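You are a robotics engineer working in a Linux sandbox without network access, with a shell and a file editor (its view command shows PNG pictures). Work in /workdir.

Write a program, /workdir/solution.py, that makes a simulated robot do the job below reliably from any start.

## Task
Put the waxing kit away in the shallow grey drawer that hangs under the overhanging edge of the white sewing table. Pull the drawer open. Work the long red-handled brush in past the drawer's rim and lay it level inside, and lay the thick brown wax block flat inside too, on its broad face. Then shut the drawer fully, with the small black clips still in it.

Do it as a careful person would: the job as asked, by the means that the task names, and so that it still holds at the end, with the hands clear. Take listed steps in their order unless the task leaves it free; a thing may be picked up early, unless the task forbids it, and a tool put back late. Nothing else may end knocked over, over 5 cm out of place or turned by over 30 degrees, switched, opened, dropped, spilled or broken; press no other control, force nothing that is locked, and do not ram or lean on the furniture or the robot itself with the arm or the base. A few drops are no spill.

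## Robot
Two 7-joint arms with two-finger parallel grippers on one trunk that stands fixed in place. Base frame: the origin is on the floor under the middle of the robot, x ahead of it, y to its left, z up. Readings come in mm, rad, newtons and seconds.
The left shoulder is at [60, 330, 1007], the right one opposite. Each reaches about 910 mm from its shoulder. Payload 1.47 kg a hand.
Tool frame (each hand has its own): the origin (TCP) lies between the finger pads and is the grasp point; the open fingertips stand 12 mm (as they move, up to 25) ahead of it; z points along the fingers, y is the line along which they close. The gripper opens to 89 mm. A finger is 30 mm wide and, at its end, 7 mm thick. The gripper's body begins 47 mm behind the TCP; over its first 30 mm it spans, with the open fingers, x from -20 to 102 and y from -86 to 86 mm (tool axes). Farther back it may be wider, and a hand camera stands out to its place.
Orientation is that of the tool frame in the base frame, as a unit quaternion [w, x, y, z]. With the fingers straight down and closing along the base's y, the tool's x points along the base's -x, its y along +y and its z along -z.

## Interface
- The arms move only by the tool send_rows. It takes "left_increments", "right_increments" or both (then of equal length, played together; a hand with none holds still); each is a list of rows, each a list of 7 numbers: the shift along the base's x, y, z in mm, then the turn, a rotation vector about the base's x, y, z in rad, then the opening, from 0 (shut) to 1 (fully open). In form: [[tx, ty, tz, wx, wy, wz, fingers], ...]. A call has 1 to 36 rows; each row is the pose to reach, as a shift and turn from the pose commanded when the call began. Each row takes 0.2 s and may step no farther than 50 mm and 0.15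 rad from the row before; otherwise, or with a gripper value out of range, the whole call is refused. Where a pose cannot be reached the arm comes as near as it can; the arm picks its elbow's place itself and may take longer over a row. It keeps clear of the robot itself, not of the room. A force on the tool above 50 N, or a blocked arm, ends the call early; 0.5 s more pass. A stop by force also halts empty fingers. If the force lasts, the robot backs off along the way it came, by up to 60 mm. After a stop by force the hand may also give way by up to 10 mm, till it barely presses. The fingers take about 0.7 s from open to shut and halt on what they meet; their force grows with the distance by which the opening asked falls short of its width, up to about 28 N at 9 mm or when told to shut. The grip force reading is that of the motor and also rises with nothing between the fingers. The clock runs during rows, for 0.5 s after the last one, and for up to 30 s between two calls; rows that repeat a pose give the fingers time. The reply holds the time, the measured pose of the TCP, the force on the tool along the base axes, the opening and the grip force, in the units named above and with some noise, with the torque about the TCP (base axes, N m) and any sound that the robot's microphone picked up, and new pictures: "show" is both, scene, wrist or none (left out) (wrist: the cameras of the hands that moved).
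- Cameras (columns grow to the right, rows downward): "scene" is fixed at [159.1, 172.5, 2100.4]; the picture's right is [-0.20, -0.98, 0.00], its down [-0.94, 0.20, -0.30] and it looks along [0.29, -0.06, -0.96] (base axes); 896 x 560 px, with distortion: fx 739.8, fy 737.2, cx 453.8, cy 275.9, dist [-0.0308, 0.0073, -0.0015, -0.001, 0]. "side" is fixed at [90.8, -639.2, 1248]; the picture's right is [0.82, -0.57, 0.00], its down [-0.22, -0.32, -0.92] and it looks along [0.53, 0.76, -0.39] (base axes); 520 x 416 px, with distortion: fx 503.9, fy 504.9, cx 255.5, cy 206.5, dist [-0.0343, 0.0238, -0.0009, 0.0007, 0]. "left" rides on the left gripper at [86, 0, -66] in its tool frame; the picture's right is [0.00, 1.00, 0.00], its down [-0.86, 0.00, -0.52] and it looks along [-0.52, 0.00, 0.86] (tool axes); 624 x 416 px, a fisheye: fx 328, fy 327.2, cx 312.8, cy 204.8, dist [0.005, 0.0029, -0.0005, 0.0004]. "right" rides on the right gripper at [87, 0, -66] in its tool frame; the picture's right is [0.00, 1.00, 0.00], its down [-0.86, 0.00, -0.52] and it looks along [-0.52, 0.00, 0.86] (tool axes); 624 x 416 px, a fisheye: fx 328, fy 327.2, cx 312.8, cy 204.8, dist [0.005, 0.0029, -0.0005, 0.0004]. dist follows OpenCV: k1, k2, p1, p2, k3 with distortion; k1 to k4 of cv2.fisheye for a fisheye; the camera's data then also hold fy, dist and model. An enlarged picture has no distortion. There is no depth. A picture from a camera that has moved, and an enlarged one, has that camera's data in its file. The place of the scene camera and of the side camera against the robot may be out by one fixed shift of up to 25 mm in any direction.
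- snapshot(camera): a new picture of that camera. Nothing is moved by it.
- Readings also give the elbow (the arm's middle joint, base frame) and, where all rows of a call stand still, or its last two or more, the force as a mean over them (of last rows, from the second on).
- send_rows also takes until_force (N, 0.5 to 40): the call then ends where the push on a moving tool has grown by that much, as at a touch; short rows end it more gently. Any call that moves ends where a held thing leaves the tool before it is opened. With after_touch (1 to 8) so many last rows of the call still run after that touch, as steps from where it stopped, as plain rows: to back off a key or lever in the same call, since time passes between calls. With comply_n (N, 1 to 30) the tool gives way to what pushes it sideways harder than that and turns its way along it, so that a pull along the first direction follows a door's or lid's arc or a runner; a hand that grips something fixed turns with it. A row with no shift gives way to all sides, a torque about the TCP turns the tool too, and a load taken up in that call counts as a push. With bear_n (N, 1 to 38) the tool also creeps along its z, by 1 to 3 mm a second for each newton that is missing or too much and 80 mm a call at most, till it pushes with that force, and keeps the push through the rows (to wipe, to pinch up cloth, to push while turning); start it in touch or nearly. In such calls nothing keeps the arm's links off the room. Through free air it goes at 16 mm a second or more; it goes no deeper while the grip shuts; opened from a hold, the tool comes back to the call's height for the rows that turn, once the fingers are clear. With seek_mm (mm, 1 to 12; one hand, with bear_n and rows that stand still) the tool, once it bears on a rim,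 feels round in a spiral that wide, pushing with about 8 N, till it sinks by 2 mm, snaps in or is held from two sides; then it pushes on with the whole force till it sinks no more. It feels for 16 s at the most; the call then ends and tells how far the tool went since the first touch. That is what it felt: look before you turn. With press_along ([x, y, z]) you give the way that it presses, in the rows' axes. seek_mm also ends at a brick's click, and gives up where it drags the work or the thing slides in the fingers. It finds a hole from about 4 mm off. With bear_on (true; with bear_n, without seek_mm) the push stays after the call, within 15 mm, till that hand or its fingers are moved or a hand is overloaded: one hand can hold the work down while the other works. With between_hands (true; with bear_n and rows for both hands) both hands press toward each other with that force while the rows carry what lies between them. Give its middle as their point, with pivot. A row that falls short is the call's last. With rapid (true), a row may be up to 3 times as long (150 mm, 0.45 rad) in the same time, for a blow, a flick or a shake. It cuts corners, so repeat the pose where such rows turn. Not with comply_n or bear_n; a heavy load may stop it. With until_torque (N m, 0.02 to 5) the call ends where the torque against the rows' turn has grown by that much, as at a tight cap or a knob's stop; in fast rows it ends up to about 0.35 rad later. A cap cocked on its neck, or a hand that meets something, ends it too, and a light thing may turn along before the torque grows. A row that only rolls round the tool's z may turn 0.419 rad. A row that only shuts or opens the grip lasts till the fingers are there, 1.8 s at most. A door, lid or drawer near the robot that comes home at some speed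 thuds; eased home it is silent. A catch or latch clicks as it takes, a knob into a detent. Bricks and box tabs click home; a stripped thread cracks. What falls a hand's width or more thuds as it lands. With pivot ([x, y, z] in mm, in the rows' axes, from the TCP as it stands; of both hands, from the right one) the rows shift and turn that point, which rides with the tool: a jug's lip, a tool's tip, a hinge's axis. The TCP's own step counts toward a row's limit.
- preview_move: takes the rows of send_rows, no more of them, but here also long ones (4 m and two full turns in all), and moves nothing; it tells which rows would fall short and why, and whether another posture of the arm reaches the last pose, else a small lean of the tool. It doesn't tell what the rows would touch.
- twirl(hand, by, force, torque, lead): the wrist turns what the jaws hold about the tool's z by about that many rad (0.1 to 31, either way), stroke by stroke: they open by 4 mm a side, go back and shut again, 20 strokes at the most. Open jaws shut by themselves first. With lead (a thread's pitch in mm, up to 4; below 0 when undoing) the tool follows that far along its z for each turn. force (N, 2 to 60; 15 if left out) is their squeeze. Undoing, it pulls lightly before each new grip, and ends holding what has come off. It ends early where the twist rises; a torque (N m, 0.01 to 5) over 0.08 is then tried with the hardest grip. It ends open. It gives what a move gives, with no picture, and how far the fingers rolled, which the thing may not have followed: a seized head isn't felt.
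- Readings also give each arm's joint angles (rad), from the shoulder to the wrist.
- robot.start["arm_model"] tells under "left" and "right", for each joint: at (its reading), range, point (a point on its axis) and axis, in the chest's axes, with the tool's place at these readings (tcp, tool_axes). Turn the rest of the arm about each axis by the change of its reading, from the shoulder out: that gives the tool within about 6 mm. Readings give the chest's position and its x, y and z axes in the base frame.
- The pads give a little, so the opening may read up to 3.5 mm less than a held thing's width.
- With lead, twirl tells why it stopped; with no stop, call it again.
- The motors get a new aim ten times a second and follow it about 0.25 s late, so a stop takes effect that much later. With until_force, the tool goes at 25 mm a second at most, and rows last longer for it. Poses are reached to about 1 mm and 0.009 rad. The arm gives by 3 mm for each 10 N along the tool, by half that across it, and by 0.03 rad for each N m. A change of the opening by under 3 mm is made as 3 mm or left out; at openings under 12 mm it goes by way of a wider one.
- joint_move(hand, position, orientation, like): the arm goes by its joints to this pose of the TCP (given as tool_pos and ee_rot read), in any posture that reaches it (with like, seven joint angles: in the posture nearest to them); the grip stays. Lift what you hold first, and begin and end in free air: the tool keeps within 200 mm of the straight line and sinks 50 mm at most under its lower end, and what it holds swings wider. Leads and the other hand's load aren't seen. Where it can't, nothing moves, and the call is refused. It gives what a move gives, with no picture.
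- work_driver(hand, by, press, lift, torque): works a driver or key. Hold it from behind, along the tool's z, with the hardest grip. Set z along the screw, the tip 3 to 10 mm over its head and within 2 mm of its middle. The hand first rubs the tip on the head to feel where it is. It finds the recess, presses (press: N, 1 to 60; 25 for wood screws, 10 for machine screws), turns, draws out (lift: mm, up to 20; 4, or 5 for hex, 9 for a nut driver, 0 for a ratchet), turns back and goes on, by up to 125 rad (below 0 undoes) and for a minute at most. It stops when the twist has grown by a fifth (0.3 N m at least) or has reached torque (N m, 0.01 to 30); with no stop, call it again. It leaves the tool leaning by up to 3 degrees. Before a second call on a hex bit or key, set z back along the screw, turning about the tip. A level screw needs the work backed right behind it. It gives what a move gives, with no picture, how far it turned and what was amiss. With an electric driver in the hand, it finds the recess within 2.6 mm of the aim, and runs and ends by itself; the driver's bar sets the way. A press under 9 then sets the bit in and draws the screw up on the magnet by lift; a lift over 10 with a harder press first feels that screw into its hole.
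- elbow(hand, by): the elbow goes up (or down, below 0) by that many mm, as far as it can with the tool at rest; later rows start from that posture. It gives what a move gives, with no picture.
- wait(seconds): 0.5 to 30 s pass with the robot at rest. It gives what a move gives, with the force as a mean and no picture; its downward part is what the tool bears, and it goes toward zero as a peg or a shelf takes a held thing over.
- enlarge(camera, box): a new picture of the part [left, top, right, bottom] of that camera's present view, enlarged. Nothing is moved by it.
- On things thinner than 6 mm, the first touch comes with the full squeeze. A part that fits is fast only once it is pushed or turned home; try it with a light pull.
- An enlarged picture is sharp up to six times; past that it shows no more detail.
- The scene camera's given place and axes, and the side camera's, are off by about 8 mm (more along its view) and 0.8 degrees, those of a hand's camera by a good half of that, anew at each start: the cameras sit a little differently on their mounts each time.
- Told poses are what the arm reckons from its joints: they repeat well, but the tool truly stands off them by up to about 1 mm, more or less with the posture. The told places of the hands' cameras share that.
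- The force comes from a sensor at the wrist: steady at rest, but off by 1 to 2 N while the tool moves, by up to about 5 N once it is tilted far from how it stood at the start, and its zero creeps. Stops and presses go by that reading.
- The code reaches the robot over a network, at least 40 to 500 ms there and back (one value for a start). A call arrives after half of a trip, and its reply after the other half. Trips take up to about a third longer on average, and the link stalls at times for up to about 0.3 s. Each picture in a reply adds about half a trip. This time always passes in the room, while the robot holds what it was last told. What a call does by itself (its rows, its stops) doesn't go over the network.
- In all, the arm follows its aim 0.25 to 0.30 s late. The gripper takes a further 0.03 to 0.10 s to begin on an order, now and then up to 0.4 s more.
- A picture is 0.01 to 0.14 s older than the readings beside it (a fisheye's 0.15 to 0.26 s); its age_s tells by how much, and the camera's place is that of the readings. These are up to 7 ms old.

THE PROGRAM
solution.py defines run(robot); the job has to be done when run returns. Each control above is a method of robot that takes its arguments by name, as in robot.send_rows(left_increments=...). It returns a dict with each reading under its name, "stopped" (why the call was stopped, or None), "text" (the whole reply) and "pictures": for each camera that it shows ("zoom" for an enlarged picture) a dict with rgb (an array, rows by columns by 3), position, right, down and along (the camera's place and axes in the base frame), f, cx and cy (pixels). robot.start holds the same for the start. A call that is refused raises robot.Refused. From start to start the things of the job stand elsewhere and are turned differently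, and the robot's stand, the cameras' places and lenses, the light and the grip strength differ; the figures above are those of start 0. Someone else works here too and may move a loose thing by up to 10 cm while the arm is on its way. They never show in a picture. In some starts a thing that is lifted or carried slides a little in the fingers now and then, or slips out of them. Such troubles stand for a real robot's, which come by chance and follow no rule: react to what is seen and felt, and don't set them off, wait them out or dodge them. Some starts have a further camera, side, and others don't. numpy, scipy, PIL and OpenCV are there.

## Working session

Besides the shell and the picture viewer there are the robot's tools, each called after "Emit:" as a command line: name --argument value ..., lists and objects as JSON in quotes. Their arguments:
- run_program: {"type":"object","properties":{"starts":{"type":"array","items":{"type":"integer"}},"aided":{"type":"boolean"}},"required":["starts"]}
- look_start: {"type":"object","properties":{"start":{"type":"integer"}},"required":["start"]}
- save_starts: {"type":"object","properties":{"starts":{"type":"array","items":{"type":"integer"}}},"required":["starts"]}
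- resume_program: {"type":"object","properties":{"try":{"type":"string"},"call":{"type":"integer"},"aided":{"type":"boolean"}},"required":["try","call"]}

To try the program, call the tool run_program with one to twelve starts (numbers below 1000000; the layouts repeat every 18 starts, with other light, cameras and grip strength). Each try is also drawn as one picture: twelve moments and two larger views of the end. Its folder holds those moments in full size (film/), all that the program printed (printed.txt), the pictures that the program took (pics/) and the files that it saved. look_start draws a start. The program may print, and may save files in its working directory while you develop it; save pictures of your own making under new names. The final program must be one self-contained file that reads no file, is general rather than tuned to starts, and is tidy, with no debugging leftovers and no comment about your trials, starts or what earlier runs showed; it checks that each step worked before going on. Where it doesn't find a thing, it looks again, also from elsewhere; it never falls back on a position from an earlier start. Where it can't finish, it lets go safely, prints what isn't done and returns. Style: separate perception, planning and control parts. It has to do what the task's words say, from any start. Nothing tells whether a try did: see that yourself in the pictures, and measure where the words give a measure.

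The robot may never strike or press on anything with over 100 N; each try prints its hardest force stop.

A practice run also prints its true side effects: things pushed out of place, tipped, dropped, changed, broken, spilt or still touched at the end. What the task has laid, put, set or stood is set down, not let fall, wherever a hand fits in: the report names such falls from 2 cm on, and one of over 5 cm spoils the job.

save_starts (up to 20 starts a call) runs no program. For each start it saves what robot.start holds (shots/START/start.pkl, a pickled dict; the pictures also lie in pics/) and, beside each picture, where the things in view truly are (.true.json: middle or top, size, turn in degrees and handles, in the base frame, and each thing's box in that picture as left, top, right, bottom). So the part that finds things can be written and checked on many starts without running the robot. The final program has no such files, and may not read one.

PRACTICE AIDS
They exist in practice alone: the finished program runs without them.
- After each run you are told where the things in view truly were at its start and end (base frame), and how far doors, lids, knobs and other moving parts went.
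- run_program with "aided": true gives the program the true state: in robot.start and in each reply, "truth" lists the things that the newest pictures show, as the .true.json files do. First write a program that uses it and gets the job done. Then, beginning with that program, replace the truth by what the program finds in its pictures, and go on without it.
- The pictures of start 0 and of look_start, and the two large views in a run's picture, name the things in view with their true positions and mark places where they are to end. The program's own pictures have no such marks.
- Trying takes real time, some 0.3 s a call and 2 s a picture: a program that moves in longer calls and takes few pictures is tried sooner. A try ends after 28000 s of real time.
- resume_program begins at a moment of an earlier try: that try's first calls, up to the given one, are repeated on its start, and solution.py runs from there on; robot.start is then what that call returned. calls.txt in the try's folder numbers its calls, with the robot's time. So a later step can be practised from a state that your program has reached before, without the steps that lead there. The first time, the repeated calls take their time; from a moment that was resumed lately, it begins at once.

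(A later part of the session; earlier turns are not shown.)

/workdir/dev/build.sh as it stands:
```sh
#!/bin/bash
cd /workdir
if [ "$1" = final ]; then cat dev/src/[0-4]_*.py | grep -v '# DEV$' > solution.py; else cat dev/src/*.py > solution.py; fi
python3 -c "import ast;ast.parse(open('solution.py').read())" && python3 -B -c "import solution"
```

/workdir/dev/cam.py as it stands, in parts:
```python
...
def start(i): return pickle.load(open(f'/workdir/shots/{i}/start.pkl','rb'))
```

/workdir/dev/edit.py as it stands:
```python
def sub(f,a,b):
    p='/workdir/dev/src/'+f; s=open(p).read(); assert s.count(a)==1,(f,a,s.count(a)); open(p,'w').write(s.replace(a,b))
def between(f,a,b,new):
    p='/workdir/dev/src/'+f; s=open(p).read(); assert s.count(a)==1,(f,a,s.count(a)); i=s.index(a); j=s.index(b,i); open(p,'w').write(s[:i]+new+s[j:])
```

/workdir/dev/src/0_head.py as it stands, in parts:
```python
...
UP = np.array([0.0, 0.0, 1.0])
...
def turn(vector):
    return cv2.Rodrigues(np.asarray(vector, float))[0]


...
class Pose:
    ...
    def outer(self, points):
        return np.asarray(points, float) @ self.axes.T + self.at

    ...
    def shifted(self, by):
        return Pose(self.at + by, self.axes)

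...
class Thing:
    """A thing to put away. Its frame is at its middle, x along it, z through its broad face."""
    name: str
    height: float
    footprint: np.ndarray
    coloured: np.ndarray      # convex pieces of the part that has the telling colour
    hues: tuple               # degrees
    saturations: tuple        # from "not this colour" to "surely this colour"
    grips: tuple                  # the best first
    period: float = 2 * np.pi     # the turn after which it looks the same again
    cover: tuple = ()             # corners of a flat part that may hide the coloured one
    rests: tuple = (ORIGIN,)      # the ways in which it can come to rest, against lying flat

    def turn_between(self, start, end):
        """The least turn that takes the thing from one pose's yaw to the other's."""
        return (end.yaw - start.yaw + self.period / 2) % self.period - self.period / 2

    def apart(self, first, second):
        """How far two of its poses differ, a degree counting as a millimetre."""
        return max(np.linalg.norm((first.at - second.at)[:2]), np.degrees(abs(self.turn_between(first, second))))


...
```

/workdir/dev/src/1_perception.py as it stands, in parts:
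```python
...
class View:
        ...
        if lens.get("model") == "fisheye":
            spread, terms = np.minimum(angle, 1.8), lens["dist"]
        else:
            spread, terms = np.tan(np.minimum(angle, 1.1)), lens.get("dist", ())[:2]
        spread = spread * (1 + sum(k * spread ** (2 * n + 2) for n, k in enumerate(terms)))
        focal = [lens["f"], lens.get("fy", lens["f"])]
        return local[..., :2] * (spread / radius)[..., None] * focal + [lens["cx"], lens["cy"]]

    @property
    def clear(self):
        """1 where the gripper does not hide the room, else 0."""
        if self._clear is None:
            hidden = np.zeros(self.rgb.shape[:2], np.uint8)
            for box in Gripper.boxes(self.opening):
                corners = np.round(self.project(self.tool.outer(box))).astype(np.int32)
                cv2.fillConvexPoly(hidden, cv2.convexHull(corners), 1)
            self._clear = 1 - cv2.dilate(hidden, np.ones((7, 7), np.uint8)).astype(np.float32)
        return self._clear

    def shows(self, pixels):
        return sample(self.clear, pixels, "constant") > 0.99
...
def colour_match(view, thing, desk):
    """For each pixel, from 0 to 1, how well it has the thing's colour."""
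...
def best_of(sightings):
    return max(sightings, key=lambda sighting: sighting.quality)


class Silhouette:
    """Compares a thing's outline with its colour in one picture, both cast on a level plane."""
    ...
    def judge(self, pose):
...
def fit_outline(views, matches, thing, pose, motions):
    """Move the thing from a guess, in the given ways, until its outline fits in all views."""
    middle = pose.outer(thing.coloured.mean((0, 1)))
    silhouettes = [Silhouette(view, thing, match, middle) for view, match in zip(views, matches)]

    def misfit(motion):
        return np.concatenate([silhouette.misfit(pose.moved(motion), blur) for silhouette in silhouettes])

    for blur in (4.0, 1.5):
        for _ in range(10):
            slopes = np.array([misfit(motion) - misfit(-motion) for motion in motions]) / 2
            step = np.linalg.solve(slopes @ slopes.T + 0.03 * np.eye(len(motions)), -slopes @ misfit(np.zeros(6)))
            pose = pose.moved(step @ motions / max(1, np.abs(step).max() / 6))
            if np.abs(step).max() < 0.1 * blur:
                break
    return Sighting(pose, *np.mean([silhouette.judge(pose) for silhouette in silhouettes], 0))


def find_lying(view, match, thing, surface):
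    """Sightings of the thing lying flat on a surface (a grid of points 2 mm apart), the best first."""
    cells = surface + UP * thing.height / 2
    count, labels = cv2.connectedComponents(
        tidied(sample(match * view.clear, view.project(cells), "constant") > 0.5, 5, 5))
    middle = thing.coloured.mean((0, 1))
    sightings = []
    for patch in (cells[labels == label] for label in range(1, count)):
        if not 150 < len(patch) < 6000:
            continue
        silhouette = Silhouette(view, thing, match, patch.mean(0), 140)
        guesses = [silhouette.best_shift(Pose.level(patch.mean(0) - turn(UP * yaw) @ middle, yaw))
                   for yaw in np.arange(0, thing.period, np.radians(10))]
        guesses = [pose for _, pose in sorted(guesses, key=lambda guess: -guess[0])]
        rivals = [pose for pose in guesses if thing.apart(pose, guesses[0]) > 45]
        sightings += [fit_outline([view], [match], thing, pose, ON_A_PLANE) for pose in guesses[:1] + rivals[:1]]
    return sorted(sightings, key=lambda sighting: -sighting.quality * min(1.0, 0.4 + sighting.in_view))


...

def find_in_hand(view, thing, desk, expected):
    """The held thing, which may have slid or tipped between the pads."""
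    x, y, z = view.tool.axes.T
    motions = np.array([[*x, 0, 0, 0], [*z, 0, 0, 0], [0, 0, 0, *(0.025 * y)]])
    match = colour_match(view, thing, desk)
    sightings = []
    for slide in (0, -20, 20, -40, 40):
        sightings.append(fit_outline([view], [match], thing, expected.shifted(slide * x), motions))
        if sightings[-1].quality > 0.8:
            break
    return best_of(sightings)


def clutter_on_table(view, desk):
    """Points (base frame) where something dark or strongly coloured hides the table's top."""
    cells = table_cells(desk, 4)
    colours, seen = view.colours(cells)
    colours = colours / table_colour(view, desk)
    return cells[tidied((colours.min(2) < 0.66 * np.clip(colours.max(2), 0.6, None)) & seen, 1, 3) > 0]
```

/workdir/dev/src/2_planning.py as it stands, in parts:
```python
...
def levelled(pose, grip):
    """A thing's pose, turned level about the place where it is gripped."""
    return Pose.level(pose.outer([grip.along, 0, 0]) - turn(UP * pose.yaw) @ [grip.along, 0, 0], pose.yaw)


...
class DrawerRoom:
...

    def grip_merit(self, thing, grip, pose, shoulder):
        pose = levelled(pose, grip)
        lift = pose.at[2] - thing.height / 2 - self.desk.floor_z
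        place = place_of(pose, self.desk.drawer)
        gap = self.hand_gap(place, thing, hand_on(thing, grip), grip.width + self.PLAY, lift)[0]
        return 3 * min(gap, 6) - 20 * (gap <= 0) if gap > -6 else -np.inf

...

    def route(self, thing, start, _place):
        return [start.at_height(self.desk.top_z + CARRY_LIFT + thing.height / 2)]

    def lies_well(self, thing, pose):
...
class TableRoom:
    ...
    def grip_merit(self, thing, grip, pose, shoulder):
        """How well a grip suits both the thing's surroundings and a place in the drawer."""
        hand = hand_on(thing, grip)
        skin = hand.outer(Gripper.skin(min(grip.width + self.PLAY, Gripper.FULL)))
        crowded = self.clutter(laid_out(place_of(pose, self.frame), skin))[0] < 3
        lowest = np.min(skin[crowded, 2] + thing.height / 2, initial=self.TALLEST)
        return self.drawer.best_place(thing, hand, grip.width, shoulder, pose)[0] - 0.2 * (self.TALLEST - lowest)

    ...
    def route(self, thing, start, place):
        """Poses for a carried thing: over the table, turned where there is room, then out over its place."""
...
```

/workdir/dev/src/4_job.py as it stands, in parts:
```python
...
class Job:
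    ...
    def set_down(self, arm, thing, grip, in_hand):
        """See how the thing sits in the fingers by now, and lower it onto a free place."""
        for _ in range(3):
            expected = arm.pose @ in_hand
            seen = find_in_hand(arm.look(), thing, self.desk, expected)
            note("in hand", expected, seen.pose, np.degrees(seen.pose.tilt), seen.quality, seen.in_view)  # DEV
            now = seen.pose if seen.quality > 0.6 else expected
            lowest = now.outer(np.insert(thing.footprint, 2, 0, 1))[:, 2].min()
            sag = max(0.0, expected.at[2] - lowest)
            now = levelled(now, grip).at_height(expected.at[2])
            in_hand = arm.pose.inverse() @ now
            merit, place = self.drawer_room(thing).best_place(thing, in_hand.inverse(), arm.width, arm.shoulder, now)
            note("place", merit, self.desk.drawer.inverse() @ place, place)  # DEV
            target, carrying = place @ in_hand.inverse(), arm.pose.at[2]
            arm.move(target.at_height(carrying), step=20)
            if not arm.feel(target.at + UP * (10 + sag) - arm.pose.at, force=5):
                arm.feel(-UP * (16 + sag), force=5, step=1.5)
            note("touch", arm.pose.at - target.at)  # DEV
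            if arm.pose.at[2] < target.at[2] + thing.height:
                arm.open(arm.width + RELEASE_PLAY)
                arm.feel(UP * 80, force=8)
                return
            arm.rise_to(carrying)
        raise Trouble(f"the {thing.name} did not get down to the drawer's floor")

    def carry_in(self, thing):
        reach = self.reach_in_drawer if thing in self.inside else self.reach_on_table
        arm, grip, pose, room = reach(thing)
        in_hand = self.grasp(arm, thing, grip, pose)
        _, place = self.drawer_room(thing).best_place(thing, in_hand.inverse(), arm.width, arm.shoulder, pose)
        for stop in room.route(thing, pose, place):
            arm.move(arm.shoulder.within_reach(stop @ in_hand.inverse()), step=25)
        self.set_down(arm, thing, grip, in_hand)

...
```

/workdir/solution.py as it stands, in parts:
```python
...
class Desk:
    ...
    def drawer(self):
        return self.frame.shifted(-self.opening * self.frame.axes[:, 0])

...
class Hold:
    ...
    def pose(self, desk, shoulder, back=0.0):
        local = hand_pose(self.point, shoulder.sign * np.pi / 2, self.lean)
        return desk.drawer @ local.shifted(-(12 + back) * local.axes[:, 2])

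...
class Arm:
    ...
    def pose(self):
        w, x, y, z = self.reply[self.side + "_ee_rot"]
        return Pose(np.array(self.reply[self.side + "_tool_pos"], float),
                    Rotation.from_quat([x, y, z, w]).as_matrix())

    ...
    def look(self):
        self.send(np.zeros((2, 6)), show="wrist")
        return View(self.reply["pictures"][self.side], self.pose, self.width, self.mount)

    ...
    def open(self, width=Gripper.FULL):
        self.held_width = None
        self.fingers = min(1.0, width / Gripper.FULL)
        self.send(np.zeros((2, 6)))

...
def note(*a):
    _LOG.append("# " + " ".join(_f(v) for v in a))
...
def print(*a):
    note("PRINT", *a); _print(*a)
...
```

```bash
cd /workdir && python3 - <<'EOF'
exec(open('dev/edit.py').read())
between('1_perception.py','def find_in_hand(','def clutter_on_table(','''def find_in_hand(view, thing, desk, expected):
    """The held thing's pose: as expected, unless it has clearly slid or tipped between the pads."""
    x, y, z = view.tool.axes.T
    motions = np.array([[*x, 0, 0, 0], [*z, 0, 0, 0], [0, 0, 0, *(0.025 * y)]])
    match = colour_match(view, thing, desk)
    unmoved, _ = Silhouette(view, thing, match, expected.outer(thing.coloured_middle)).judge(expected)
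    sightings = []
    for slide in (0, -20, 20, -40, 40):
        sightings.append(fit_outline([view], [match], thing, expected.shifted(slide * x), motions))
        if sightings[-1].quality > 0.8:
            break
    best = best_of(sightings)
    note("in hand", expected, best.pose, np.degrees(best.pose.tilt), best.quality, unmoved)  # DEV
    return best.pose if best.quality > max(0.6, unmoved + 0.05) else expected


''')
sub('1_perception.py','''    middle = pose.outer(thing.coloured.mean((0, 1)))
''','''    middle = pose.outer(thing.coloured_middle)
''')
sub('1_perception.py','''    middle = thing.coloured.mean((0, 1))
    sightings = []
''','''    sightings = []
''')
sub('1_perception.py','turn(UP * yaw) @ middle, yaw))','turn(UP * yaw) @ thing.coloured_middle, yaw))')
sub('0_head.py','''    coloured: np.ndarray      # convex pieces of the part that has the telling colour
    hues: tuple               # degrees
    saturations: tuple        # from "not this colour" to "surely this colour"
''','''    coloured: np.ndarray          # convex pieces of the part that has the telling colour
    hues: tuple                   # degrees
    saturations: tuple            # from "not this colour" to "surely this colour"
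''')
sub('0_head.py','''    def turn_between(self, start, end):''','''    @property
    def coloured_middle(self):
        return self.coloured.mean((0, 1))

    def turn_between(self, start, end):''')
sub('4_job.py','''            seen = find_in_hand(arm.look(), thing, self.desk, expected)
            note("in hand", expected, seen.pose, np.degrees(seen.pose.tilt), seen.quality, seen.in_view)  # DEV
            now = seen.pose if seen.quality > 0.6 else expected
''','''            now = find_in_hand(arm.look(), thing, self.desk, expected)
''')
sub('4_job.py','merit, place = self.drawer_room','_, place = self.drawer_room')
sub('4_job.py','note("place", merit,','note("place", _,')
EOF
dev/build.sh final && wc -l solution.py && awk 'length>120{print FILENAME": "FNR": "length}' solution.py; grep -n -i -E 'note\(|DEV|pickle|open\(|start [0-9]|trial|debug' solution.py
python3 - <<'EOF'
import ast,re,collections
src=open('/workdir/solution.py').read(); t=ast.parse(src)
loads=collections.Counter()
for n in ast.walk(t):
    if isinstance(n,ast.Name) and isinstance(n.ctx,ast.Load): loads[n.id]+=1
    if isinstance(n,ast.Attribute) and isinstance(n.ctx,ast.Load): loads[n.attr]+=1
for n in ast.walk(t):
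    if isinstance(n,(ast.FunctionDef,ast.ClassDef)) and not loads[n.name] and not n.name.startswith('__'): print('unused def',n.name)
    if isinstance(n,(ast.Import,ast.ImportFrom)):
        for a in n.names:
            if not loads[a.asname or a.name]: print('unused import',a.name)
    if isinstance(n,ast.Name) and isinstance(n.ctx,ast.Store) and not loads[n.id] and n.id!='_': print('unused name',n.id,n.lineno)
    if isinstance(n,ast.Attribute) and isinstance(n.ctx,ast.Store) and not loads[n.attr]: print('unused attr',n.attr,n.lineno)
    if isinstance(n,ast.FunctionDef):
        l={m.id for m in ast.walk(n) if isinstance(m,ast.Name) and isinstance(m.ctx,ast.Load)}
        s={m.id for m in ast.walk(n) if isinstance(m,ast.Name) and isinstance(m.ctx,ast.Store)}|{a.arg for a in n.args.args}
        for x in s-l-{'_','self','cls'}: print('unused local',n.name,x)
import builtins
defined={n.id for n in ast.walk(t) if isinstance(n,ast.Name) and isinstance(n.ctx,ast.Store)}|{n.name for n in ast.walk(t) if isinstance(n,(ast.FunctionDef,ast.ClassDef))}|{n.arg for n in ast.walk(t) if isinstance(n,ast.arg)}|{a.asname or a.name for n in ast.walk(t) if isinstance(n,(ast.Import,ast.ImportFrom)) for a in n.names}|set(dir(builtins))|{n.name for n in ast.walk(t) if isinstance(n,ast.ExceptHandler)}
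print('undefined',{n.id for n in ast.walk(t) if isinstance(n,ast.Name)}-defined)
EOF
grep -n -B3 -A4 '^# =====' solution.py | head -80; tail -5 solution.py | cat -A | tail -5
```

```text
1475 solution.py
393:    def misfit(trial):
394:        off = np.sum((view.remounted(ORIGIN.moved(trial)).project(points) - found) * normals, 1)
395:        return np.r_[off * (height > 8), trial[3:] * 150]
513:    def unpack(trial):
514:        aimed = [view.swivelled(by) for views, by in zip(cameras, trial[4:].reshape(-1, 3)) for view in views]
515:        return Pose.level(trial[:3], trial[3]), aimed
517:    def misfit(trial):
518:        frame, aimed = unpack(trial)
528:        state = least_squares(lambda trial: np.r_[misfit(trial).ravel(), 150 * trial[4:]], state,
1090:    def open(self, width=Gripper.FULL):
1194:                arm.open(arm.width + 12)
1260:        arm.open(hold.opening)
1404:                arm.open(arm.width + RELEASE_PLAY)
unused local edge_scores row
unused def run
unused local grip_merit shoulder
unused local route _place
unused name row 453
unused name row 457
undefined set()
16-    """A step could not be done."""
17-
18-
19:# ======================================================================================
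20-# Geometry and known shapes
21:# ======================================================================================
22-
23-UP = np.array([0.0, 0.0, 1.0])
24-FINGERS_DOWN = np.diag([-1.0, 1.0, -1.0])
25-
--
274-CLIP_HEIGHT = 8.0
275-
276-
277:# ======================================================================================
278-# Perception
279:# ======================================================================================
280-
281-class View:
282-    """A hand camera's picture. `mount` corrects the camera's told pose, in its own axes."""
283-
--
749-    colours, seen = view.colours(cells)
750-    colours = colours / table_colour(view, desk)
751-    return cells[tidied((colours.min(2) < 0.66 * np.clip(colours.max(2), 0.6, None)) & seen, 1, 3) > 0]
752:# ======================================================================================
753-# Planning
754:# ======================================================================================
755-
756-STAND_FRONT = 150.0           # the robot's own mounting plate ends here, at the handle's height
757-TIP_GAP = 2.0                 # between the fingertips and the surface that a thing lies on
758-RELEASE_PLAY = 7.0            # the jaws open this much wider than a thing inside the drawer
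--
1032-    return max((grip for grip in merits if merits[grip] > -np.inf), key=merits.get, default=None)
1033-
1034-
1035:# ======================================================================================
1036-# Control
1037:# ======================================================================================
1038-
1039-class Slipped(Trouble):
1040-    """The held thing left the fingers."""
1041-
--
1156-            self.move(self.pose.at_height(z), step=30, exact=False)
1157-
1158-
1159:# ======================================================================================
1160-# The job
1161:# ======================================================================================
1162-
1163-class Job:
1164-    def __init__(self, robot):
1165-        self.left, self.right = self.arms = Arm(robot, "left"), Arm(robot, "right")
        except (Trouble, robot.Refused) as trouble:$
            job.let_go()$
            print(f"Stopped, as {trouble}. Not done:", ", ".join(name for name, _ in steps[index:]))$
            return$
    print("Done")$
```

```bash
cd /workdir && printf '\n\n' >> dev/src/1_perception.py && sed -i 's/\btrial\b/params/g' dev/src/1_perception.py && python3 - <<'EOF'
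exec(open('dev/edit.py').read())
sub('2_planning.py','''    def grip_merit(self, thing, grip, pose, shoulder):
        pose = levelled(pose, grip)''','''    def grip_merit(self, thing, grip, pose, _shoulder):
        """How well the fingers fit in round a thing that lies in the drawer."""
        pose = levelled(pose, grip)''')
sub('2_planning.py','''    def route(self, thing, start, _place):
''','''    def route(self, thing, start, _place):
        """Poses for a carried thing: from here, it only has to come up clear."""
''')
EOF
dev/build.sh final && awk 'length>120{print FILENAME": "FNR": "length}' solution.py; sed -n 748,758p solution.py; md5sum solution.py
```

```text
    cells = table_cells(desk, 4)
    colours, seen = view.colours(cells)
    colours = colours / table_colour(view, desk)
    return cells[tidied((colours.min(2) < 0.66 * np.clip(colours.max(2), 0.6, None)) & seen, 1, 3) > 0]


# ======================================================================================
# Planning
# ======================================================================================

STAND_FRONT = 150.0           # the robot's own mounting plate ends here, at the handle's height
9c764d1fe987de3de691d48a29d27285  solution.py
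```

Emit:
run_program --starts '[300,301,302,303,304,305,306,307,308,309,310,311]'

```text
start 300: the program ran to its end; ended at 275 s after 99 calls; force stops 0; side effects: none; picture: runs/021_start300/film.png
truly, at the start (base frame, mm): sewing table drawer middle [710.0, 0.0, 727.0], slid to 0.0 (shut 0.0, open 240.0); paint brush middle [639.0, -288.0, 828.0], turned 58.0 degrees; leather wax block middle [648.0, 149.0, 831.0], turned 100.0 degrees; draw cord job card middle [752.0, -183.0, 820.0], turned -84.0 degrees; ink pad middle [775.0, -50.0, 828.0], turned -90.0 degrees; leather tab job card middle [775.0, -322.0, 820.0], turned -98.0 degrees
truly, at the end (base frame, mm): sewing table drawer middle [710.0, 0.0, 727.0], slid to 0.0 (shut 0.0, open 240.0); paint brush middle [654.0, 26.0, 720.0], turned -102.0 degrees; leather wax block middle [742.0, 82.0, 723.0], turned 53.0 degrees; ink pad middle [775.0, -50.0, 828.0], turned -90.0 degrees; rubber stamp middle [770.0, 50.0, 859.0], turned -90.0 degrees; draw cord job card middle [752.0, -183.0, 820.0], turned -84.0 degrees; leather tab job card middle [775.0, -322.0, 820.0], turned -98.0 degrees
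truly, parts that move: sewing table drawer slides from 0 (shut) to 240 (open) mm: 0 at the start, 0 to 238.1 on the way, 0 at the end; right buckle barb slides from 0 (shut) to 4 (open) mm: -0 at the start, -0 to -0 on the way, -0 at the end
Done

start 301: the program ran to its end; ended at 268 s after 98 calls; force stops 0; side effects: none; picture: runs/021_start301/film.png
truly, at the start (base frame, mm): sewing table drawer middle [710.0, -150.0, 727.0], slid to 0.0 (shut 0.0, open 240.0); paint brush middle [625.0, -322.0, 828.0], turned -69.0 degrees; leather wax block middle [778.0, 248.0, 831.0], turned 9.0 degrees; draw cord job card middle [752.0, -333.0, 820.0], turned -84.0 degrees; ink pad middle [775.0, -200.0, 828.0], turned -90.0 degrees; rubber stamp middle [770.0, -100.0, 859.0], turned -90.0 degrees; leather tab job card middle [775.0, -472.0, 820.0], turned -98.0 degrees
truly, at the end (base frame, mm): sewing table drawer middle [710.0, -150.0, 727.0], slid to 0.0 (shut 0.0, open 240.0); paint brush middle [655.0, -125.0, 720.0], turned -102.0 degrees; leather wax block middle [742.0, -76.0, 723.0], turned -60.0 degrees; ink pad middle [775.0, -200.0, 828.0], turned -90.0 degrees; rubber stamp middle [770.0, -100.0, 859.0], turned -90.0 degrees; draw cord job card middle [752.0, -333.0, 820.0], turned -84.0 degrees; leather tab job card middle [775.0, -472.0, 820.0], turned -98.0 degrees
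truly, parts that move: sewing table drawer slides from 0 (shut) to 240 (open) mm: 0 at the start, 0 to 236.8 on the way, 0 at the end; right buckle barb slides from 0 (shut) to 4 (open) mm: -0 at the start, -0 to -0 on the way, -0 at the end; air valve ball slides from 0 (shut) to 2 (open) mm: -0 at the start, -0 to -0 on the way, -0 at the end
Done

start 302: the program ran to its end; ended at 272 s after 99 calls; force stops 0; side effects: none; picture: runs/021_start302/film.png
truly, at the start (base frame, mm): sewing table drawer middle [710.0, -50.0, 727.0], slid to 0.0 (shut 0.0, open 240.0); paint brush middle [656.0, -342.0, 828.0], turned 77.0 degrees; leather wax block middle [744.0, 184.0, 831.0], turned -71.0 degrees; draw cord job card middle [752.0, -233.0, 820.0], turned -84.0 degrees; ink pad middle [775.0, -100.0, 828.0], turned -90.0 degrees; rubber stamp middle [770.0, 0.0, 859.0], turned -90.0 degrees
truly, at the end (base frame, mm): sewing table drawer middle [710.0, -50.0, 727.0], slid to 0.0 (shut 0.0, open 240.0); paint brush middle [655.0, -22.0, 720.0], turned -103.0 degrees; leather wax block middle [739.0, 30.0, 723.0], turned -62.0 degrees; ink pad middle [775.0, -100.0, 828.0], turned -90.0 degrees; rubber stamp middle [770.0, 0.0, 859.0], turned -90.0 degrees; draw cord job card middle [752.0, -233.0, 820.0], turned -84.0 degrees; leather tab job card middle [775.0, -372.0, 820.0], turned -98.0 degrees
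truly, parts that move: sewing table drawer slides from 0 (shut) to 240 (open) mm: 0 at the start, 0 to 237.7 on the way, 0 at the end; left buckle barb slides from 0 (shut) to 4 (open) mm: -0 at the start, -0 to -0 on the way, -0 at the end
Done

start 303: the program ran to its end; ended at 254 s after 96 calls; force stops 0; side effects: none; picture: runs/021_start303/film.png
truly, at the start (base frame, mm): sewing table drawer middle [710.0, -50.0, 727.0], slid to 0.0 (shut 0.0, open 240.0); paint brush middle [642.0, -106.0, 828.0], turned -79.0 degrees; leather wax block middle [708.0, 156.0, 831.0], turned -83.0 degrees
truly, at the end (base frame, mm): sewing table drawer middle [710.0, -50.0, 727.0], slid to 0.0 (shut 0.0, open 240.0); paint brush middle [654.0, -21.0, 720.0], turned -103.0 degrees; leather wax block middle [740.0, 37.0, 723.0], turned -123.0 degrees; ink pad middle [775.0, -100.0, 828.0], turned -90.0 degrees; rubber stamp middle [770.0, 0.0, 859.0], turned -90.0 degrees; draw cord job card middle [752.0, -233.0, 820.0], turned -84.0 degrees; leather tab job card middle [775.0, -372.0, 820.0], turned -98.0 degrees
truly, parts that move: sewing table drawer slides from 0 (shut) to 240 (open) mm: 0 at the start, 0 to 237.2 on the way, 0 at the end; left buckle barb slides from 0 (shut) to 4 (open) mm: -0 at the start, -0 to -0 on the way, -0 at the end
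Done

start 304: the program ran to its end; ended at 299 s after 115 calls; force stops 0; side effects: none; picture: runs/021_start304/film.png
truly, at the start (base frame, mm): sewing table drawer middle [560.0, 0.0, 727.0], slid to 0.0 (shut 0.0, open 240.0); paint brush middle [508.0, -275.0, 828.0], turned -112.0 degrees; leather wax block middle [669.0, 315.0, 831.0], turned -138.0 degrees; draw cord job card middle [602.0, -183.0, 820.0], turned -84.0 degrees; ink pad middle [625.0, -50.0, 828.0], turned -90.0 degrees; rubber stamp middle [620.0, 50.0, 859.0], turned -90.0 degrees; leather tab job card middle [625.0, -322.0, 820.0], turned -98.0 degrees; sponge middle [785.0, -165.0, 836.0]; steel dee ring middle [756.0, -254.0, 826.0], turned -65.0 degrees; steel dee ring middle [751.0, -295.0, 826.0], turned 80.0 degrees; buckle tongue middle [806.0, -65.0, 826.0], turned -90.0 degrees; buckle tongue middle [801.0, -5.0, 826.0], turned -90.0 degrees; dee ring tray middle [775.0, -295.0, 831.0], turned -90.0 degrees; steel dee ring middle [796.0, -253.0, 826.0], turned 20.0 degrees; steel dee ring middle [754.0, -337.0, 826.0], turned -160.0 degrees; snap buckle middle [829.0, -65.0, 826.0], turned -90.0 degrees
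truly, at the end (base frame, mm): sewing table drawer middle [560.0, 0.0, 727.0], slid to 0.0 (shut 0.0, open 240.0); paint brush middle [500.0, 21.0, 720.0], turned -97.0 degrees; leather wax block middle [578.0, 86.0, 723.0], turned -115.0 degrees; ink pad middle [625.0, -50.0, 828.0], turned -90.0 degrees; rubber stamp middle [620.0, 50.0, 859.0], turned -90.0 degrees; draw cord job card middle [602.0, -183.0, 820.0], turned -84.0 degrees; leather tab job card middle [625.0, -322.0, 820.0], turned -98.0 degrees
truly, parts that move: sewing table drawer slides from 0 (shut) to 240 (open) mm: 0 at the start, 0 to 232 on the way, 0 at the end; left buckle barb slides from 0 (shut) to 4 (open) mm: -0 at the start, -0 to -0 on the way, -0 at the end
Done

start 305: the program ran to its end; ended at 309 s after 98 calls; force stops 0; side effects: none; picture: runs/021_start305/film.png
truly, at the start (base frame, mm): sewing table drawer middle [660.0, 0.0, 727.0], slid to 0.0 (shut 0.0, open 240.0); paint brush middle [579.0, -49.0, 828.0], turned 99.0 degrees; leather wax block middle [569.0, 281.0, 831.0], turned -168.0 degrees
truly, at the end (base frame, mm): sewing table drawer middle [660.0, 0.0, 727.0], slid to -0.0 (shut 0.0, open 240.0); paint brush middle [606.0, 31.0, 720.0], turned -103.0 degrees; leather wax block middle [687.0, 84.0, 723.0], turned 120.0 degrees; ink pad middle [725.0, -50.0, 828.0], turned -90.0 degrees; rubber stamp middle [720.0, 50.0, 859.0], turned -90.0 degrees; draw cord job card middle [702.0, -183.0, 820.0], turned -84.0 degrees; leather tab job card middle [725.0, -322.0, 820.0], turned -98.0 degrees
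truly, parts that move: sewing table drawer slides from 0 (shut) to 240 (open) mm: 0 at the start, 0 to 238.2 on the way, -0 at the end; left buckle barb slides from 0 (shut) to 4 (open) mm: -0 at the start, -0 to -0 on the way, -0 at the end
Done

start 306: the program ran to its end; ended at 273 s after 98 calls; force stops 0; side effects: none; picture: runs/021_start306/film.png
truly, at the start (base frame, mm): sewing table drawer middle [760.0, -50.0, 727.0], slid to 0.0 (shut 0.0, open 240.0); paint brush middle [671.0, -173.0, 828.0], turned 82.0 degrees; leather wax block middle [813.0, 384.0, 831.0], turned 171.0 degrees; rubber stamp middle [820.0, 0.0, 859.0], turned -90.0 degrees
truly, at the end (base frame, mm): sewing table drawer middle [760.0, -50.0, 727.0], slid to -0.0 (shut 0.0, open 240.0); paint brush middle [704.0, -47.0, 720.0], turned 91.0 degrees; leather wax block middle [787.0, 40.0, 723.0], turned -130.0 degrees; ink pad middle [825.0, -100.0, 828.0], turned -90.0 degrees; rubber stamp middle [820.0, 0.0, 859.0], turned -90.0 degrees; draw cord job card middle [802.0, -233.0, 820.0], turned -84.0 degrees; leather tab job card middle [825.0, -372.0, 820.0], turned -98.0 degrees
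truly, parts that move: sewing table drawer slides from 0 (shut) to 240 (open) mm: 0 at the start, 0 to 238.4 on the way, -0 at the end; right buckle barb slides from 0 (shut) to 4 (open) mm: -0 at the start, -0 to -0 on the way, -0 at the end; air valve ball slides from 0 (shut) to 2 (open) mm: -0 at the start, -0 to -0 on the way, -0 at the end
Done

start 307: the program ran to its end; ended at 294 s after 115 calls; force stops 0; side effects: none; picture: runs/021_start307/film.png
truly, at the start (base frame, mm): sewing table drawer middle [760.0, -100.0, 727.0], slid to 0.0 (shut 0.0, open 240.0); paint brush middle [664.0, -222.0, 828.0], turned -86.0 degrees; leather wax block middle [683.0, 51.0, 831.0], turned -29.0 degrees
truly, at the end (base frame, mm): sewing table drawer middle [760.0, -100.0, 727.0], slid to 0.0 (shut 0.0, open 240.0); paint brush middle [707.0, -72.0, 720.0], turned -102.0 degrees; leather wax block middle [799.0, -20.0, 723.0], turned -135.0 degrees; ink pad middle [825.0, -150.0, 828.0], turned -90.0 degrees; rubber stamp middle [820.0, -50.0, 859.0], turned -90.0 degrees; draw cord job card middle [802.0, -283.0, 820.0], turned -84.0 degrees; leather tab job card middle [825.0, -422.0, 820.0], turned -98.0 degrees
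truly, parts that move: sewing table drawer slides from 0 (shut) to 240 (open) mm: 0 at the start, 0 to 238.1 on the way, 0 at the end
Setback: what the left hand held has left the fingers
Done

start 308: the program ran to its end; ended at 293 s after 100 calls; force stops 0; side effects: none; picture: runs/021_start308/film.png
truly, at the start (base frame, mm): sewing table drawer middle [710.0, -50.0, 727.0], slid to 0.0 (shut 0.0, open 240.0); paint brush middle [709.0, -300.0, 829.0], turned 4.0 degrees; leather wax block middle [705.0, 260.0, 831.0], turned -8.0 degrees; rubber stamp middle [770.0, 0.0, 859.0], turned -90.0 degrees; draw cord job card middle [752.0, -233.0, 820.0], turned -84.0 degrees; ink pad middle [775.0, -100.0, 828.0], turned -90.0 degrees
truly, at the end (base frame, mm): sewing table drawer middle [710.0, -50.0, 727.0], slid to 0.0 (shut 0.0, open 240.0); paint brush middle [655.0, -19.0, 720.0], turned -103.0 degrees; leather wax block middle [748.0, 30.0, 723.0], turned -135.0 degrees; ink pad middle [775.0, -100.0, 828.0], turned -90.0 degrees; rubber stamp middle [770.0, 0.0, 859.0], turned -90.0 degrees; draw cord job card middle [752.0, -233.0, 820.0], turned -84.0 degrees; leather tab job card middle [775.0, -372.0, 820.0], turned -98.0 degrees
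truly, parts that move: sewing table drawer slides from 0 (shut) to 240 (open) mm: 0 at the start, 0 to 238.7 on the way, 0 at the end
Done

start 309: the program ran to its end; ended at 257 s after 96 calls; force stops 0; side effects: none; picture: runs/021_start309/film.png
truly, at the start (base frame, mm): sewing table drawer middle [760.0, -50.0, 727.0], slid to 0.0 (shut 0.0, open 240.0); paint brush middle [667.0, -316.0, 828.0], turned -83.0 degrees; leather wax block middle [683.0, 156.0, 831.0], turned 59.0 degrees; draw cord job card middle [802.0, -233.0, 820.0], turned -84.0 degrees; ink pad middle [825.0, -100.0, 828.0], turned -90.0 degrees
truly, at the end (base frame, mm): sewing table drawer middle [760.0, -50.0, 727.0], slid to 0.0 (shut 0.0, open 240.0); paint brush middle [705.0, -22.0, 720.0], turned -103.0 degrees; leather wax block middle [789.0, 33.0, 723.0], turned 55.0 degrees; ink pad middle [825.0, -100.0, 828.0], turned -90.0 degrees; rubber stamp middle [820.0, 0.0, 859.0], turned -90.0 degrees; draw cord job card middle [802.0, -233.0, 820.0], turned -84.0 degrees
truly, parts that move: sewing table drawer slides from 0 (shut) to 240 (open) mm: 0 at the start, 0 to 238.4 on the way, 0 at the end
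Done

start 310: the program ran to its end; ended at 312 s after 112 calls; force stops 0; side effects: none; picture: runs/021_start310/film.png
truly, at the start (base frame, mm): sewing table drawer middle [710.0, -50.0, 727.0], slid to 0.0 (shut 0.0, open 240.0); paint brush middle [709.0, -304.0, 828.0], turned -50.0 degrees; leather wax block middle [618.0, 121.0, 831.0], turned -80.0 degrees
truly, at the end (base frame, mm): sewing table drawer middle [710.0, -50.0, 727.0], slid to 0.0 (shut 0.0, open 240.0); paint brush middle [655.0, -22.0, 720.0], turned -103.0 degrees; leather wax block middle [747.0, 31.0, 723.0], turned -135.0 degrees; ink pad middle [775.0, -100.0, 828.0], turned -90.0 degrees; rubber stamp middle [770.0, 0.0, 859.0], turned -90.0 degrees; draw cord job card middle [752.0, -233.0, 820.0], turned -84.0 degrees; leather tab job card middle [775.0, -372.0, 820.0], turned -98.0 degrees
truly, parts that move: sewing table drawer slides from 0 (shut) to 240 (open) mm: 0 at the start, 0 to 237.7 on the way, 0 at the end; right buckle barb slides from 0 (shut) to 4 (open) mm: -0 at the start, -0 to -0 on the way, -0 at the end
Setback: what the right hand held has left the fingers
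Done

start 311: the program ran to its end; ended at 439 s after 173 calls; force stops 0; side effects: none; picture: runs/021_start311/film.png
truly, at the start (base frame, mm): sewing table drawer middle [760.0, -50.0, 727.0], slid to 0.0 (shut 0.0, open 240.0); paint brush middle [684.0, -219.0, 828.0], turned -89.0 degrees; leather wax block middle [778.0, 123.0, 831.0], turned -121.0 degrees
truly, at the end (base frame, mm): sewing table drawer middle [760.0, -50.0, 727.0], slid to -0.0 (shut 0.0, open 240.0); paint brush middle [703.0, -25.0, 720.0], turned -103.0 degrees; leather wax block middle [792.0, 13.0, 723.0], turned -35.0 degrees; ink pad middle [825.0, -100.0, 828.0], turned -90.0 degrees; rubber stamp middle [820.0, 0.0, 859.0], turned -90.0 degrees; draw cord job card middle [802.0, -233.0, 820.0], turned -84.0 degrees; leather tab job card middle [825.0, -372.0, 820.0], turned -98.0 degrees
truly, parts that move: sewing table drawer slides from 0 (shut) to 240 (open) mm: 0 at the start, 0 to 238.7 on the way, -0 at the end; left buckle barb slides from 0 (shut) to 4 (open) mm: -0 at the start, -0 to -0 on the way, -0 at the end; right buckle barb slides from 0 (shut) to 4 (open) mm: -0 at the start, -0 to -0 on the way, -0 at the end
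Setback: what the right hand held has left the fingers
Setback: what the left hand held has left the fingers
Setback: what the left hand held has left the fingers
Setback: what the left hand held has left the fingers
Done
```

View /workdir/runs/021_start311/film.png

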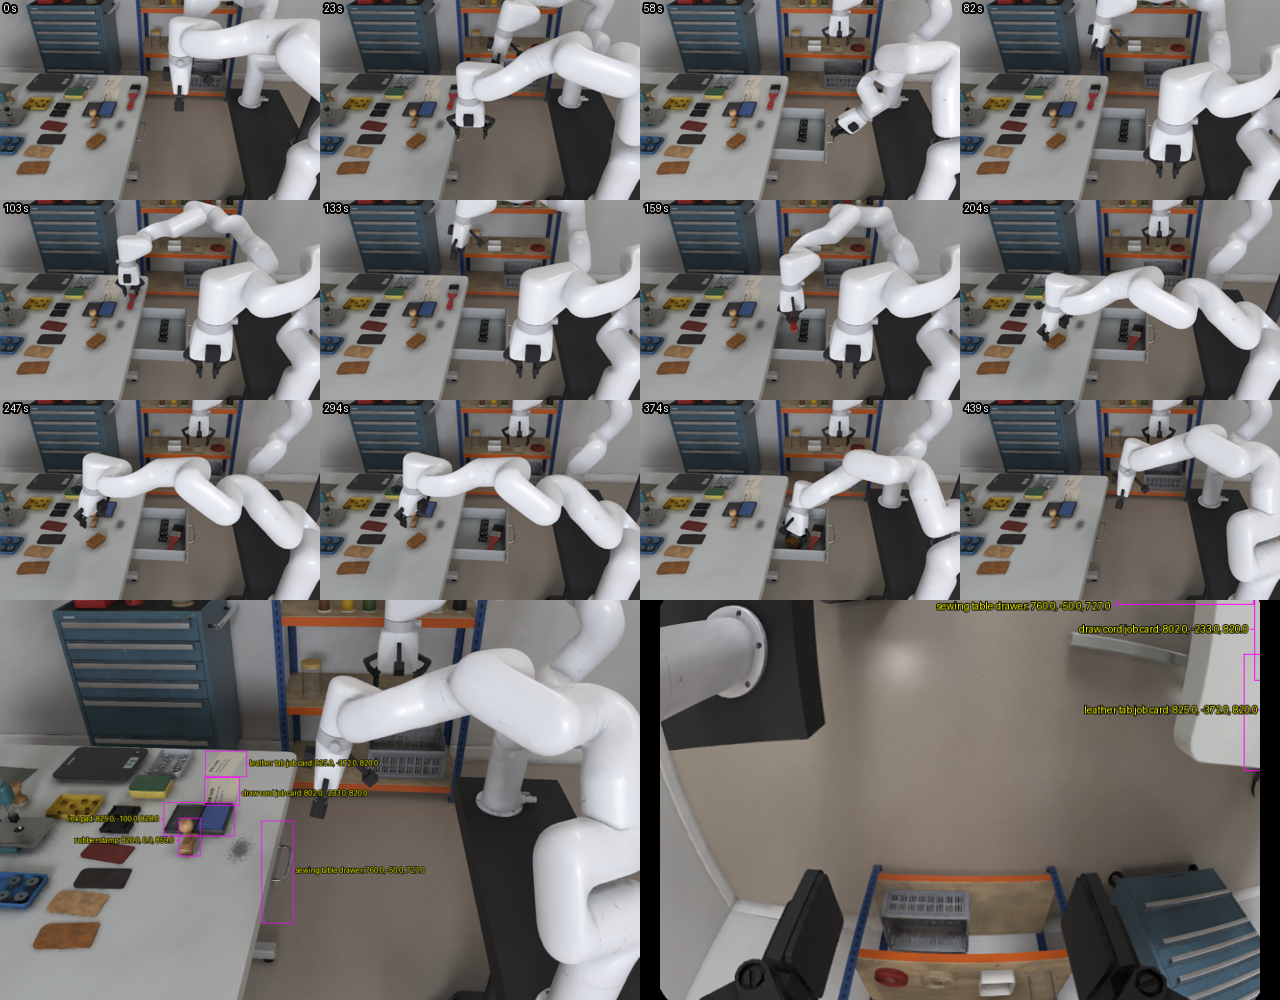

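```bash
cd /workdir && ls runs/021_start311 runs/021_start311/pics | head -80; cat runs/021_start311/printed.txt; sed -n 60,160p runs/021_start311/calls.txt | cut -c1-200
```

```text
runs/021_start311:
calls.txt
film
film.png
pics
printed.txt
solution.py

runs/021_start311/pics:
000_left.json
000_left.png
000_right.json
000_right.png
000_scene.json
000_scene.png
000_side.json
000_side.png
002_left.json
002_left.png
004_left.json
004_left.png
007_right.json
007_right.png
009_right.json
009_right.png
012_left.json
012_left.png
015_left.json
015_left.png
017_right.json
017_right.png
020_right.json
020_right.png
040_right.json
040_right.png
042_right.json
042_right.png
045_right.json
045_right.png
050_right.json
050_right.png
052_right.json
052_right.png
064_right.json
064_right.png
067_right.json
067_right.png
069_right.json
069_right.png
072_right.json
072_right.png
075_right.json
075_right.png
086_right.json
086_right.png
096_right.json
096_right.png
098_right.json
098_right.png
102_left.json
102_left.png
104_left.json
104_left.png
107_left.json
107_left.png
118_right.json
118_right.png
121_right.json
121_right.png
124_left.json
124_left.png
127_left.json
127_left.png
129_left.json
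129_left.png
140_right.json
140_right.png
143_right.json
143_right.png
146_left.json
Setback: what the right hand held has left the fingers
Setback: what the left hand held has left the fingers
Setback: what the left hand held has left the fingers
Setback: what the left hand held has left the fingers
Done
60 148.2 s send_rows
61 149.9 s send_rows
62 151.2 s send_rows
63 152.8 s send_rows
64 156.2 s send_rows
65 158.6 s send_rows
66 159.6 s send_rows
67 162.3 s send_rows
68 168.3 s send_rows
69 170.8 s send_rows
70 172.0 s send_rows
71 175.8 s send_rows
72 178.2 s send_rows
73 180.2 s send_rows
74 181.3 s send_rows
75 183.1 s send_rows
76 184.1 s send_rows
77 187.4 s joint_move
78 192.0 s send_rows
79 193.1 s send_rows
80 200.7 s send_rows
81 201.7 s send_rows
82 203.9 s send_rows
83 204.9 s send_rows
84 206.8 s send_rows
85 209.8 s send_rows
86 211.4 s send_rows
87 213.1 s send_rows
88 214.3 s send_rows
89 217.3 s send_rows
90 219.0 s send_rows
91 221.5 s joint_move
92 226.5 s send_rows
93 227.5 s send_rows
94 229.4 s send_rows
95 230.4 s send_rows
96 233.8 s joint_move
97 238.4 s send_rows
98 239.4 s send_rows
99 247.1 s send_rows
100 248.1 s send_rows
101 250.4 s send_rows
102 251.4 s send_rows
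103 253.3 s send_rows
104 256.6 s send_rows
105 258.2 s send_rows
106 260.0 s send_rows
107 261.4 s send_rows
108 264.6 s send_rows
109 266.2 s send_rows
110 268.9 s joint_move
111 273.9 s send_rows
112 274.9 s send_rows
113 276.8 s send_rows
114 277.8 s send_rows
115 280.5 s joint_move
116 285.1 s send_rows
117 286.2 s send_rows
118 293.8 s send_rows
119 294.8 s send_rows
120 297.1 s send_rows
121 298.1 s send_rows
122 300.0 s send_rows
123 303.2 s send_rows
124 304.8 s send_rows
125 306.6 s send_rows
126 307.6 s send_rows
127 308.8 s send_rows
128 312.0 s send_rows
129 313.6 s send_rows
130 316.3 s joint_move
131 320.5 s send_rows
132 321.5 s send_rows
133 323.4 s send_rows
134 324.4 s send_rows
135 327.3 s joint_move
136 331.9 s send_rows
137 332.9 s send_rows
138 340.8 s send_rows
139 341.9 s send_rows
140 344.1 s send_rows
141 345.1 s send_rows
142 346.9 s send_rows
143 349.9 s send_rows
144 351.6 s send_rows
145 353.3 s send_rows
146 355.6 s send_rows
147 360.8 s send_rows
148 363.0 s send_rows
149 365.6 s send_rows
150 366.6 s send_rows
151 368.2 s send_rows
152 374.2 s send_rows
153 376.8 s send_rows
154 378.0 s send_rows
155 381.8 s send_rows
156 384.6 s send_rows
157 389.2 s joint_move
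158 393.4 s send_rows
159 394.5 s send_rows
160 396.3 s send_rows
```

```bash
cd /workdir && cp solution.py dev/final_021.py && dev/build.sh
```

```text
(no output)
```

Emit:
run_program --starts '[311]' --aided true

```text
start 311: the program ran to its end; ended at 270 s after 99 calls; force stops 0; side effects: none; picture: runs/022_start311/film.png
truly, at the start (base frame, mm): sewing table drawer middle [760.0, -50.0, 727.0], slid to 0.0 (shut 0.0, open 240.0); paint brush middle [684.0, -219.0, 828.0], turned -89.0 degrees; leather wax block middle [778.0, 123.0, 831.0], turned -121.0 degrees
truly, at the end (base frame, mm): sewing table drawer middle [760.0, -50.0, 727.0], slid to 0.0 (shut 0.0, open 240.0); paint brush middle [705.0, -20.0, 720.0], turned -102.0 degrees; leather wax block middle [791.0, 12.0, 723.0], turned -35.0 degrees; ink pad middle [825.0, -100.0, 828.0], turned -90.0 degrees; rubber stamp middle [820.0, 0.0, 859.0], turned -90.0 degrees; draw cord job card middle [802.0, -233.0, 820.0], turned -84.0 degrees
truly, parts that move: sewing table drawer slides from 0 (shut) to 240 (open) mm: 0 at the start, 0 to 238 on the way, 0 at the end; left buckle barb slides from 0 (shut) to 4 (open) mm: -0 at the start, -0 to -0 on the way, -0 at the end
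Done
```

```bash
cd /workdir && grep -n -A22 '# sighting wax' runs/022_start311/log.txt | cut -c1-210
```

```text
79:# sighting wax block <776.6 122.4 832.2 @59.5> 0.91 1.00
80-# grip G(0 90 w70 p15)
81-64 t171 cpu0.8 l n31 d[132,-105,-127]  -> [771.4,124.9,954.7] F[0.2,0.1,0.3] w88.8 q[0.3,0.8,-0.1,0.9,0.2,1.1,-0.3]   
82-65 VIEW 17 brush[468,-20,720]@-102/0 block[778,123,831]@-121/0
83-# closer wax block <778.3 120.7 832.2 @59.2> 0.96 1.00
84-66 t174 cpu0.6 l n5 d[5,-3,-74]  -> [777.0,121.6,880.8] F[0.3,0.0,0.2] w88.8 q[0.3,0.9,-0.1,1.0,0.2,1.0,-0.3]   
85-67 VIEW 18 brush[468,-20,720]@-102/0 block[778,123,831]@-121/0
86-# closer wax block <778.0 120.1 832.2 @59.6> 0.95 1.00
87-68 t177 cpu0.6 l n3 d[-1,0,0]  -> [775.9,120.8,881.3] F[0.2,0.2,0.3] w88.8 q[0.3,0.9,-0.1,1.0,0.2,1.0,-0.3]   
88-69 t180  l n13 d[0,0,-36] {'until_force': 4} -> [775.8,121.2,844.2] F[0.2,0.0,0.4] w88.8 q[0.3,0.9,-0.1,1.1,0.2,0.9,-0.3]   
89-70 t182  l n3 d[0,0,0]  -> [775.9,121.3,844.7] F[0.5,-0.1,0.4] w70.1 q[0.3,0.9,-0.1,1.1,0.2,0.9,-0.3]   
90-71 t184  l n5 d[0,0,35]  -> [776.3,121.7,879.2] F[0.4,0.1,-0.5] w70.1 q[0.3,0.9,-0.1,1.0,0.2,1.0,-0.3]   
91-72 t186  l n8 d[-94,0,0]  -> [682.4,120.6,879.9] F[0.5,0.2,-0.5] w70.1 q[0.4,0.5,-0.1,1.6,0.2,0.7,-0.3]   
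92-73 t192  l n24 d[1,-2,0]  -> [683.3,118.3,879.7] F[0.5,0.0,-0.4] w70.1 q[0.8,0.8,-0.5,1.3,0.1,1.1,1.3]   
93-74 t194  l n9 d[0,-108,0]  -> [683.8,11.1,879.5] F[0.3,0.2,-0.5] w70.1 q[0.8,1.0,-0.5,0.9,0.1,1.3,1.4]   
94-75 t197  l n10 d[-131,-1,0]  -> [552.3,10.1,879.9] F[0.6,-0.1,-0.6] w70.1 q[1.1,0.6,-0.6,1.7,0.0,1.0,1.6]   
95-76 VIEW 19 brush[468,-20,720]@-102/0 block[553,12,866]@-35/0
96-# in hand <553.7 12.1 867.4 @144.9> <553.8 12.3 866.9 @144.9> 6.87 0.95 0.92
97-# place 8.41 <187.0 63.0 -18.0 @145.0> <553.0 12.5 723.2 @144.9>
98-77 t199  l n3 d[-1,0,0]  -> [552.5,10.1,879.8] F[0.6,0.0,-0.5] w70.1 q[1.1,0.6,-0.6,1.7,0.0,1.0,1.6]   
99-78 t205  l n27 d[-1,0,-134] {'until_force': 5} -> [551.5,11.1,746.3] F[0.5,0.0,-0.4] w70.1 q[1.1,0.8,-0.5,1.7,0.1,0.7,1.6]   
100-79 t208  l n11 d[0,0,-16] {'until_force': 5} -> [551.7,10.9,736.6] F[-0.1,0.1,0.7] w70.1 q[1.1,0.8,-0.5,1.7,0.1,0.7,1.6] STOP stopped in row 10 (left hand): touch; the commanded pose now lies on the row's l
101-# touch (-0.10 0.42 1.00)
```

```bash
cd /workdir && cat > solution.py <<'EOF'
def run(robot):
    print("\n".join(l for l in robot.start["text"].split("\n") if not l.startswith(("right", "chest"))))
    print(robot.start["stopped"])
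EOF
```

```text
(no output)
```

Emit:
resume_program --try "021_start311" --call 87

```text
start 311: the program ran to its end; ended at 213 s after 0 calls; force stops 0; side effects: none; picture: runs/023_start311/film.png
truly, at the start (base frame, mm): sewing table drawer middle [760.0, -50.0, 727.0], slid to 0.0 (shut 0.0, open 240.0); paint brush middle [684.0, -219.0, 828.0], turned -89.0 degrees; leather wax block middle [778.0, 123.0, 831.0], turned -121.0 degrees
truly, at the end (base frame, mm): sewing table drawer middle [521.0, -50.0, 727.0], slid to 238.7 (shut 0.0, open 240.0); paint brush middle [464.0, -25.0, 720.0], turned -103.0 degrees; sewing table drawer floor top [526.0, -50.0, 711.0], turned -90.0 degrees; leather wax block middle [778.0, 122.0, 831.0], turned -121.0 degrees; rubber stamp middle [820.0, 0.0, 859.0], turned -90.0 degrees; leather tab middle [976.0, 115.0, 821.0], turned -87.0 degrees; ink pad middle [825.0, -100.0, 828.0], turned -90.0 degrees; leather tab middle [996.0, 189.0, 821.0], turned -94.0 degrees; leather tab middle [1002.0, 31.0, 821.0], turned -99.0 degrees; leather tab middle [978.0, 272.0, 821.0], turned -83.0 degrees; buckle tongue middle [1001.0, -55.0, 826.0], turned -90.0 degrees; left buckle barb middle [1014.0, -42.0, 826.0], slid to -0.0 (shut 0.0, open 4.0); snap buckle middle [1024.0, -55.0, 826.0], turned -90.0 degrees; buckle tongue middle [1006.0, -115.0, 826.0], turned -90.0 degrees; left buckle barb middle [1019.0, -102.0, 826.0], slid to -0.0 (shut 0.0, open 4.0); wound bobbin middle [1110.0, 148.0, 829.0], turned -90.0 degrees
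truly, parts that move: sewing table drawer slides from 0 (shut) to 240 (open) mm: 0 at the start, 0 to 238.7 on the way, 238.7 at the end; left buckle barb slides from 0 (shut) to 4 (open) mm: -0 at the start, -0 to -0 on the way, -0 at the end
time_s: 213.1
left_tool_pos: [776.7, 121.7, 880.4]
left_ee_rot: [0.033, 0.958, -0.257, 0.123]
left_force: [0.2, -0.2, 0.4]
left_ft_torque: [0.04, 0.06, 0.0]
left_gripper_width: 2.4
left_finger_force: 3.6
left_joint angles: [0.316, 0.915, -0.094, 1.005, 0.168, 0.983, -0.332]
left_elbow: [311.9, 253.0, 1144.1]
left joints allow a turn about the tool's z of: [2.967, -3.665]
stopped in row 5 (left hand): the held thing left the tool; the commanded pose is now the measured one
stopped in row 5 (left hand): the held thing left the tool; the commanded pose is now the measured one
```

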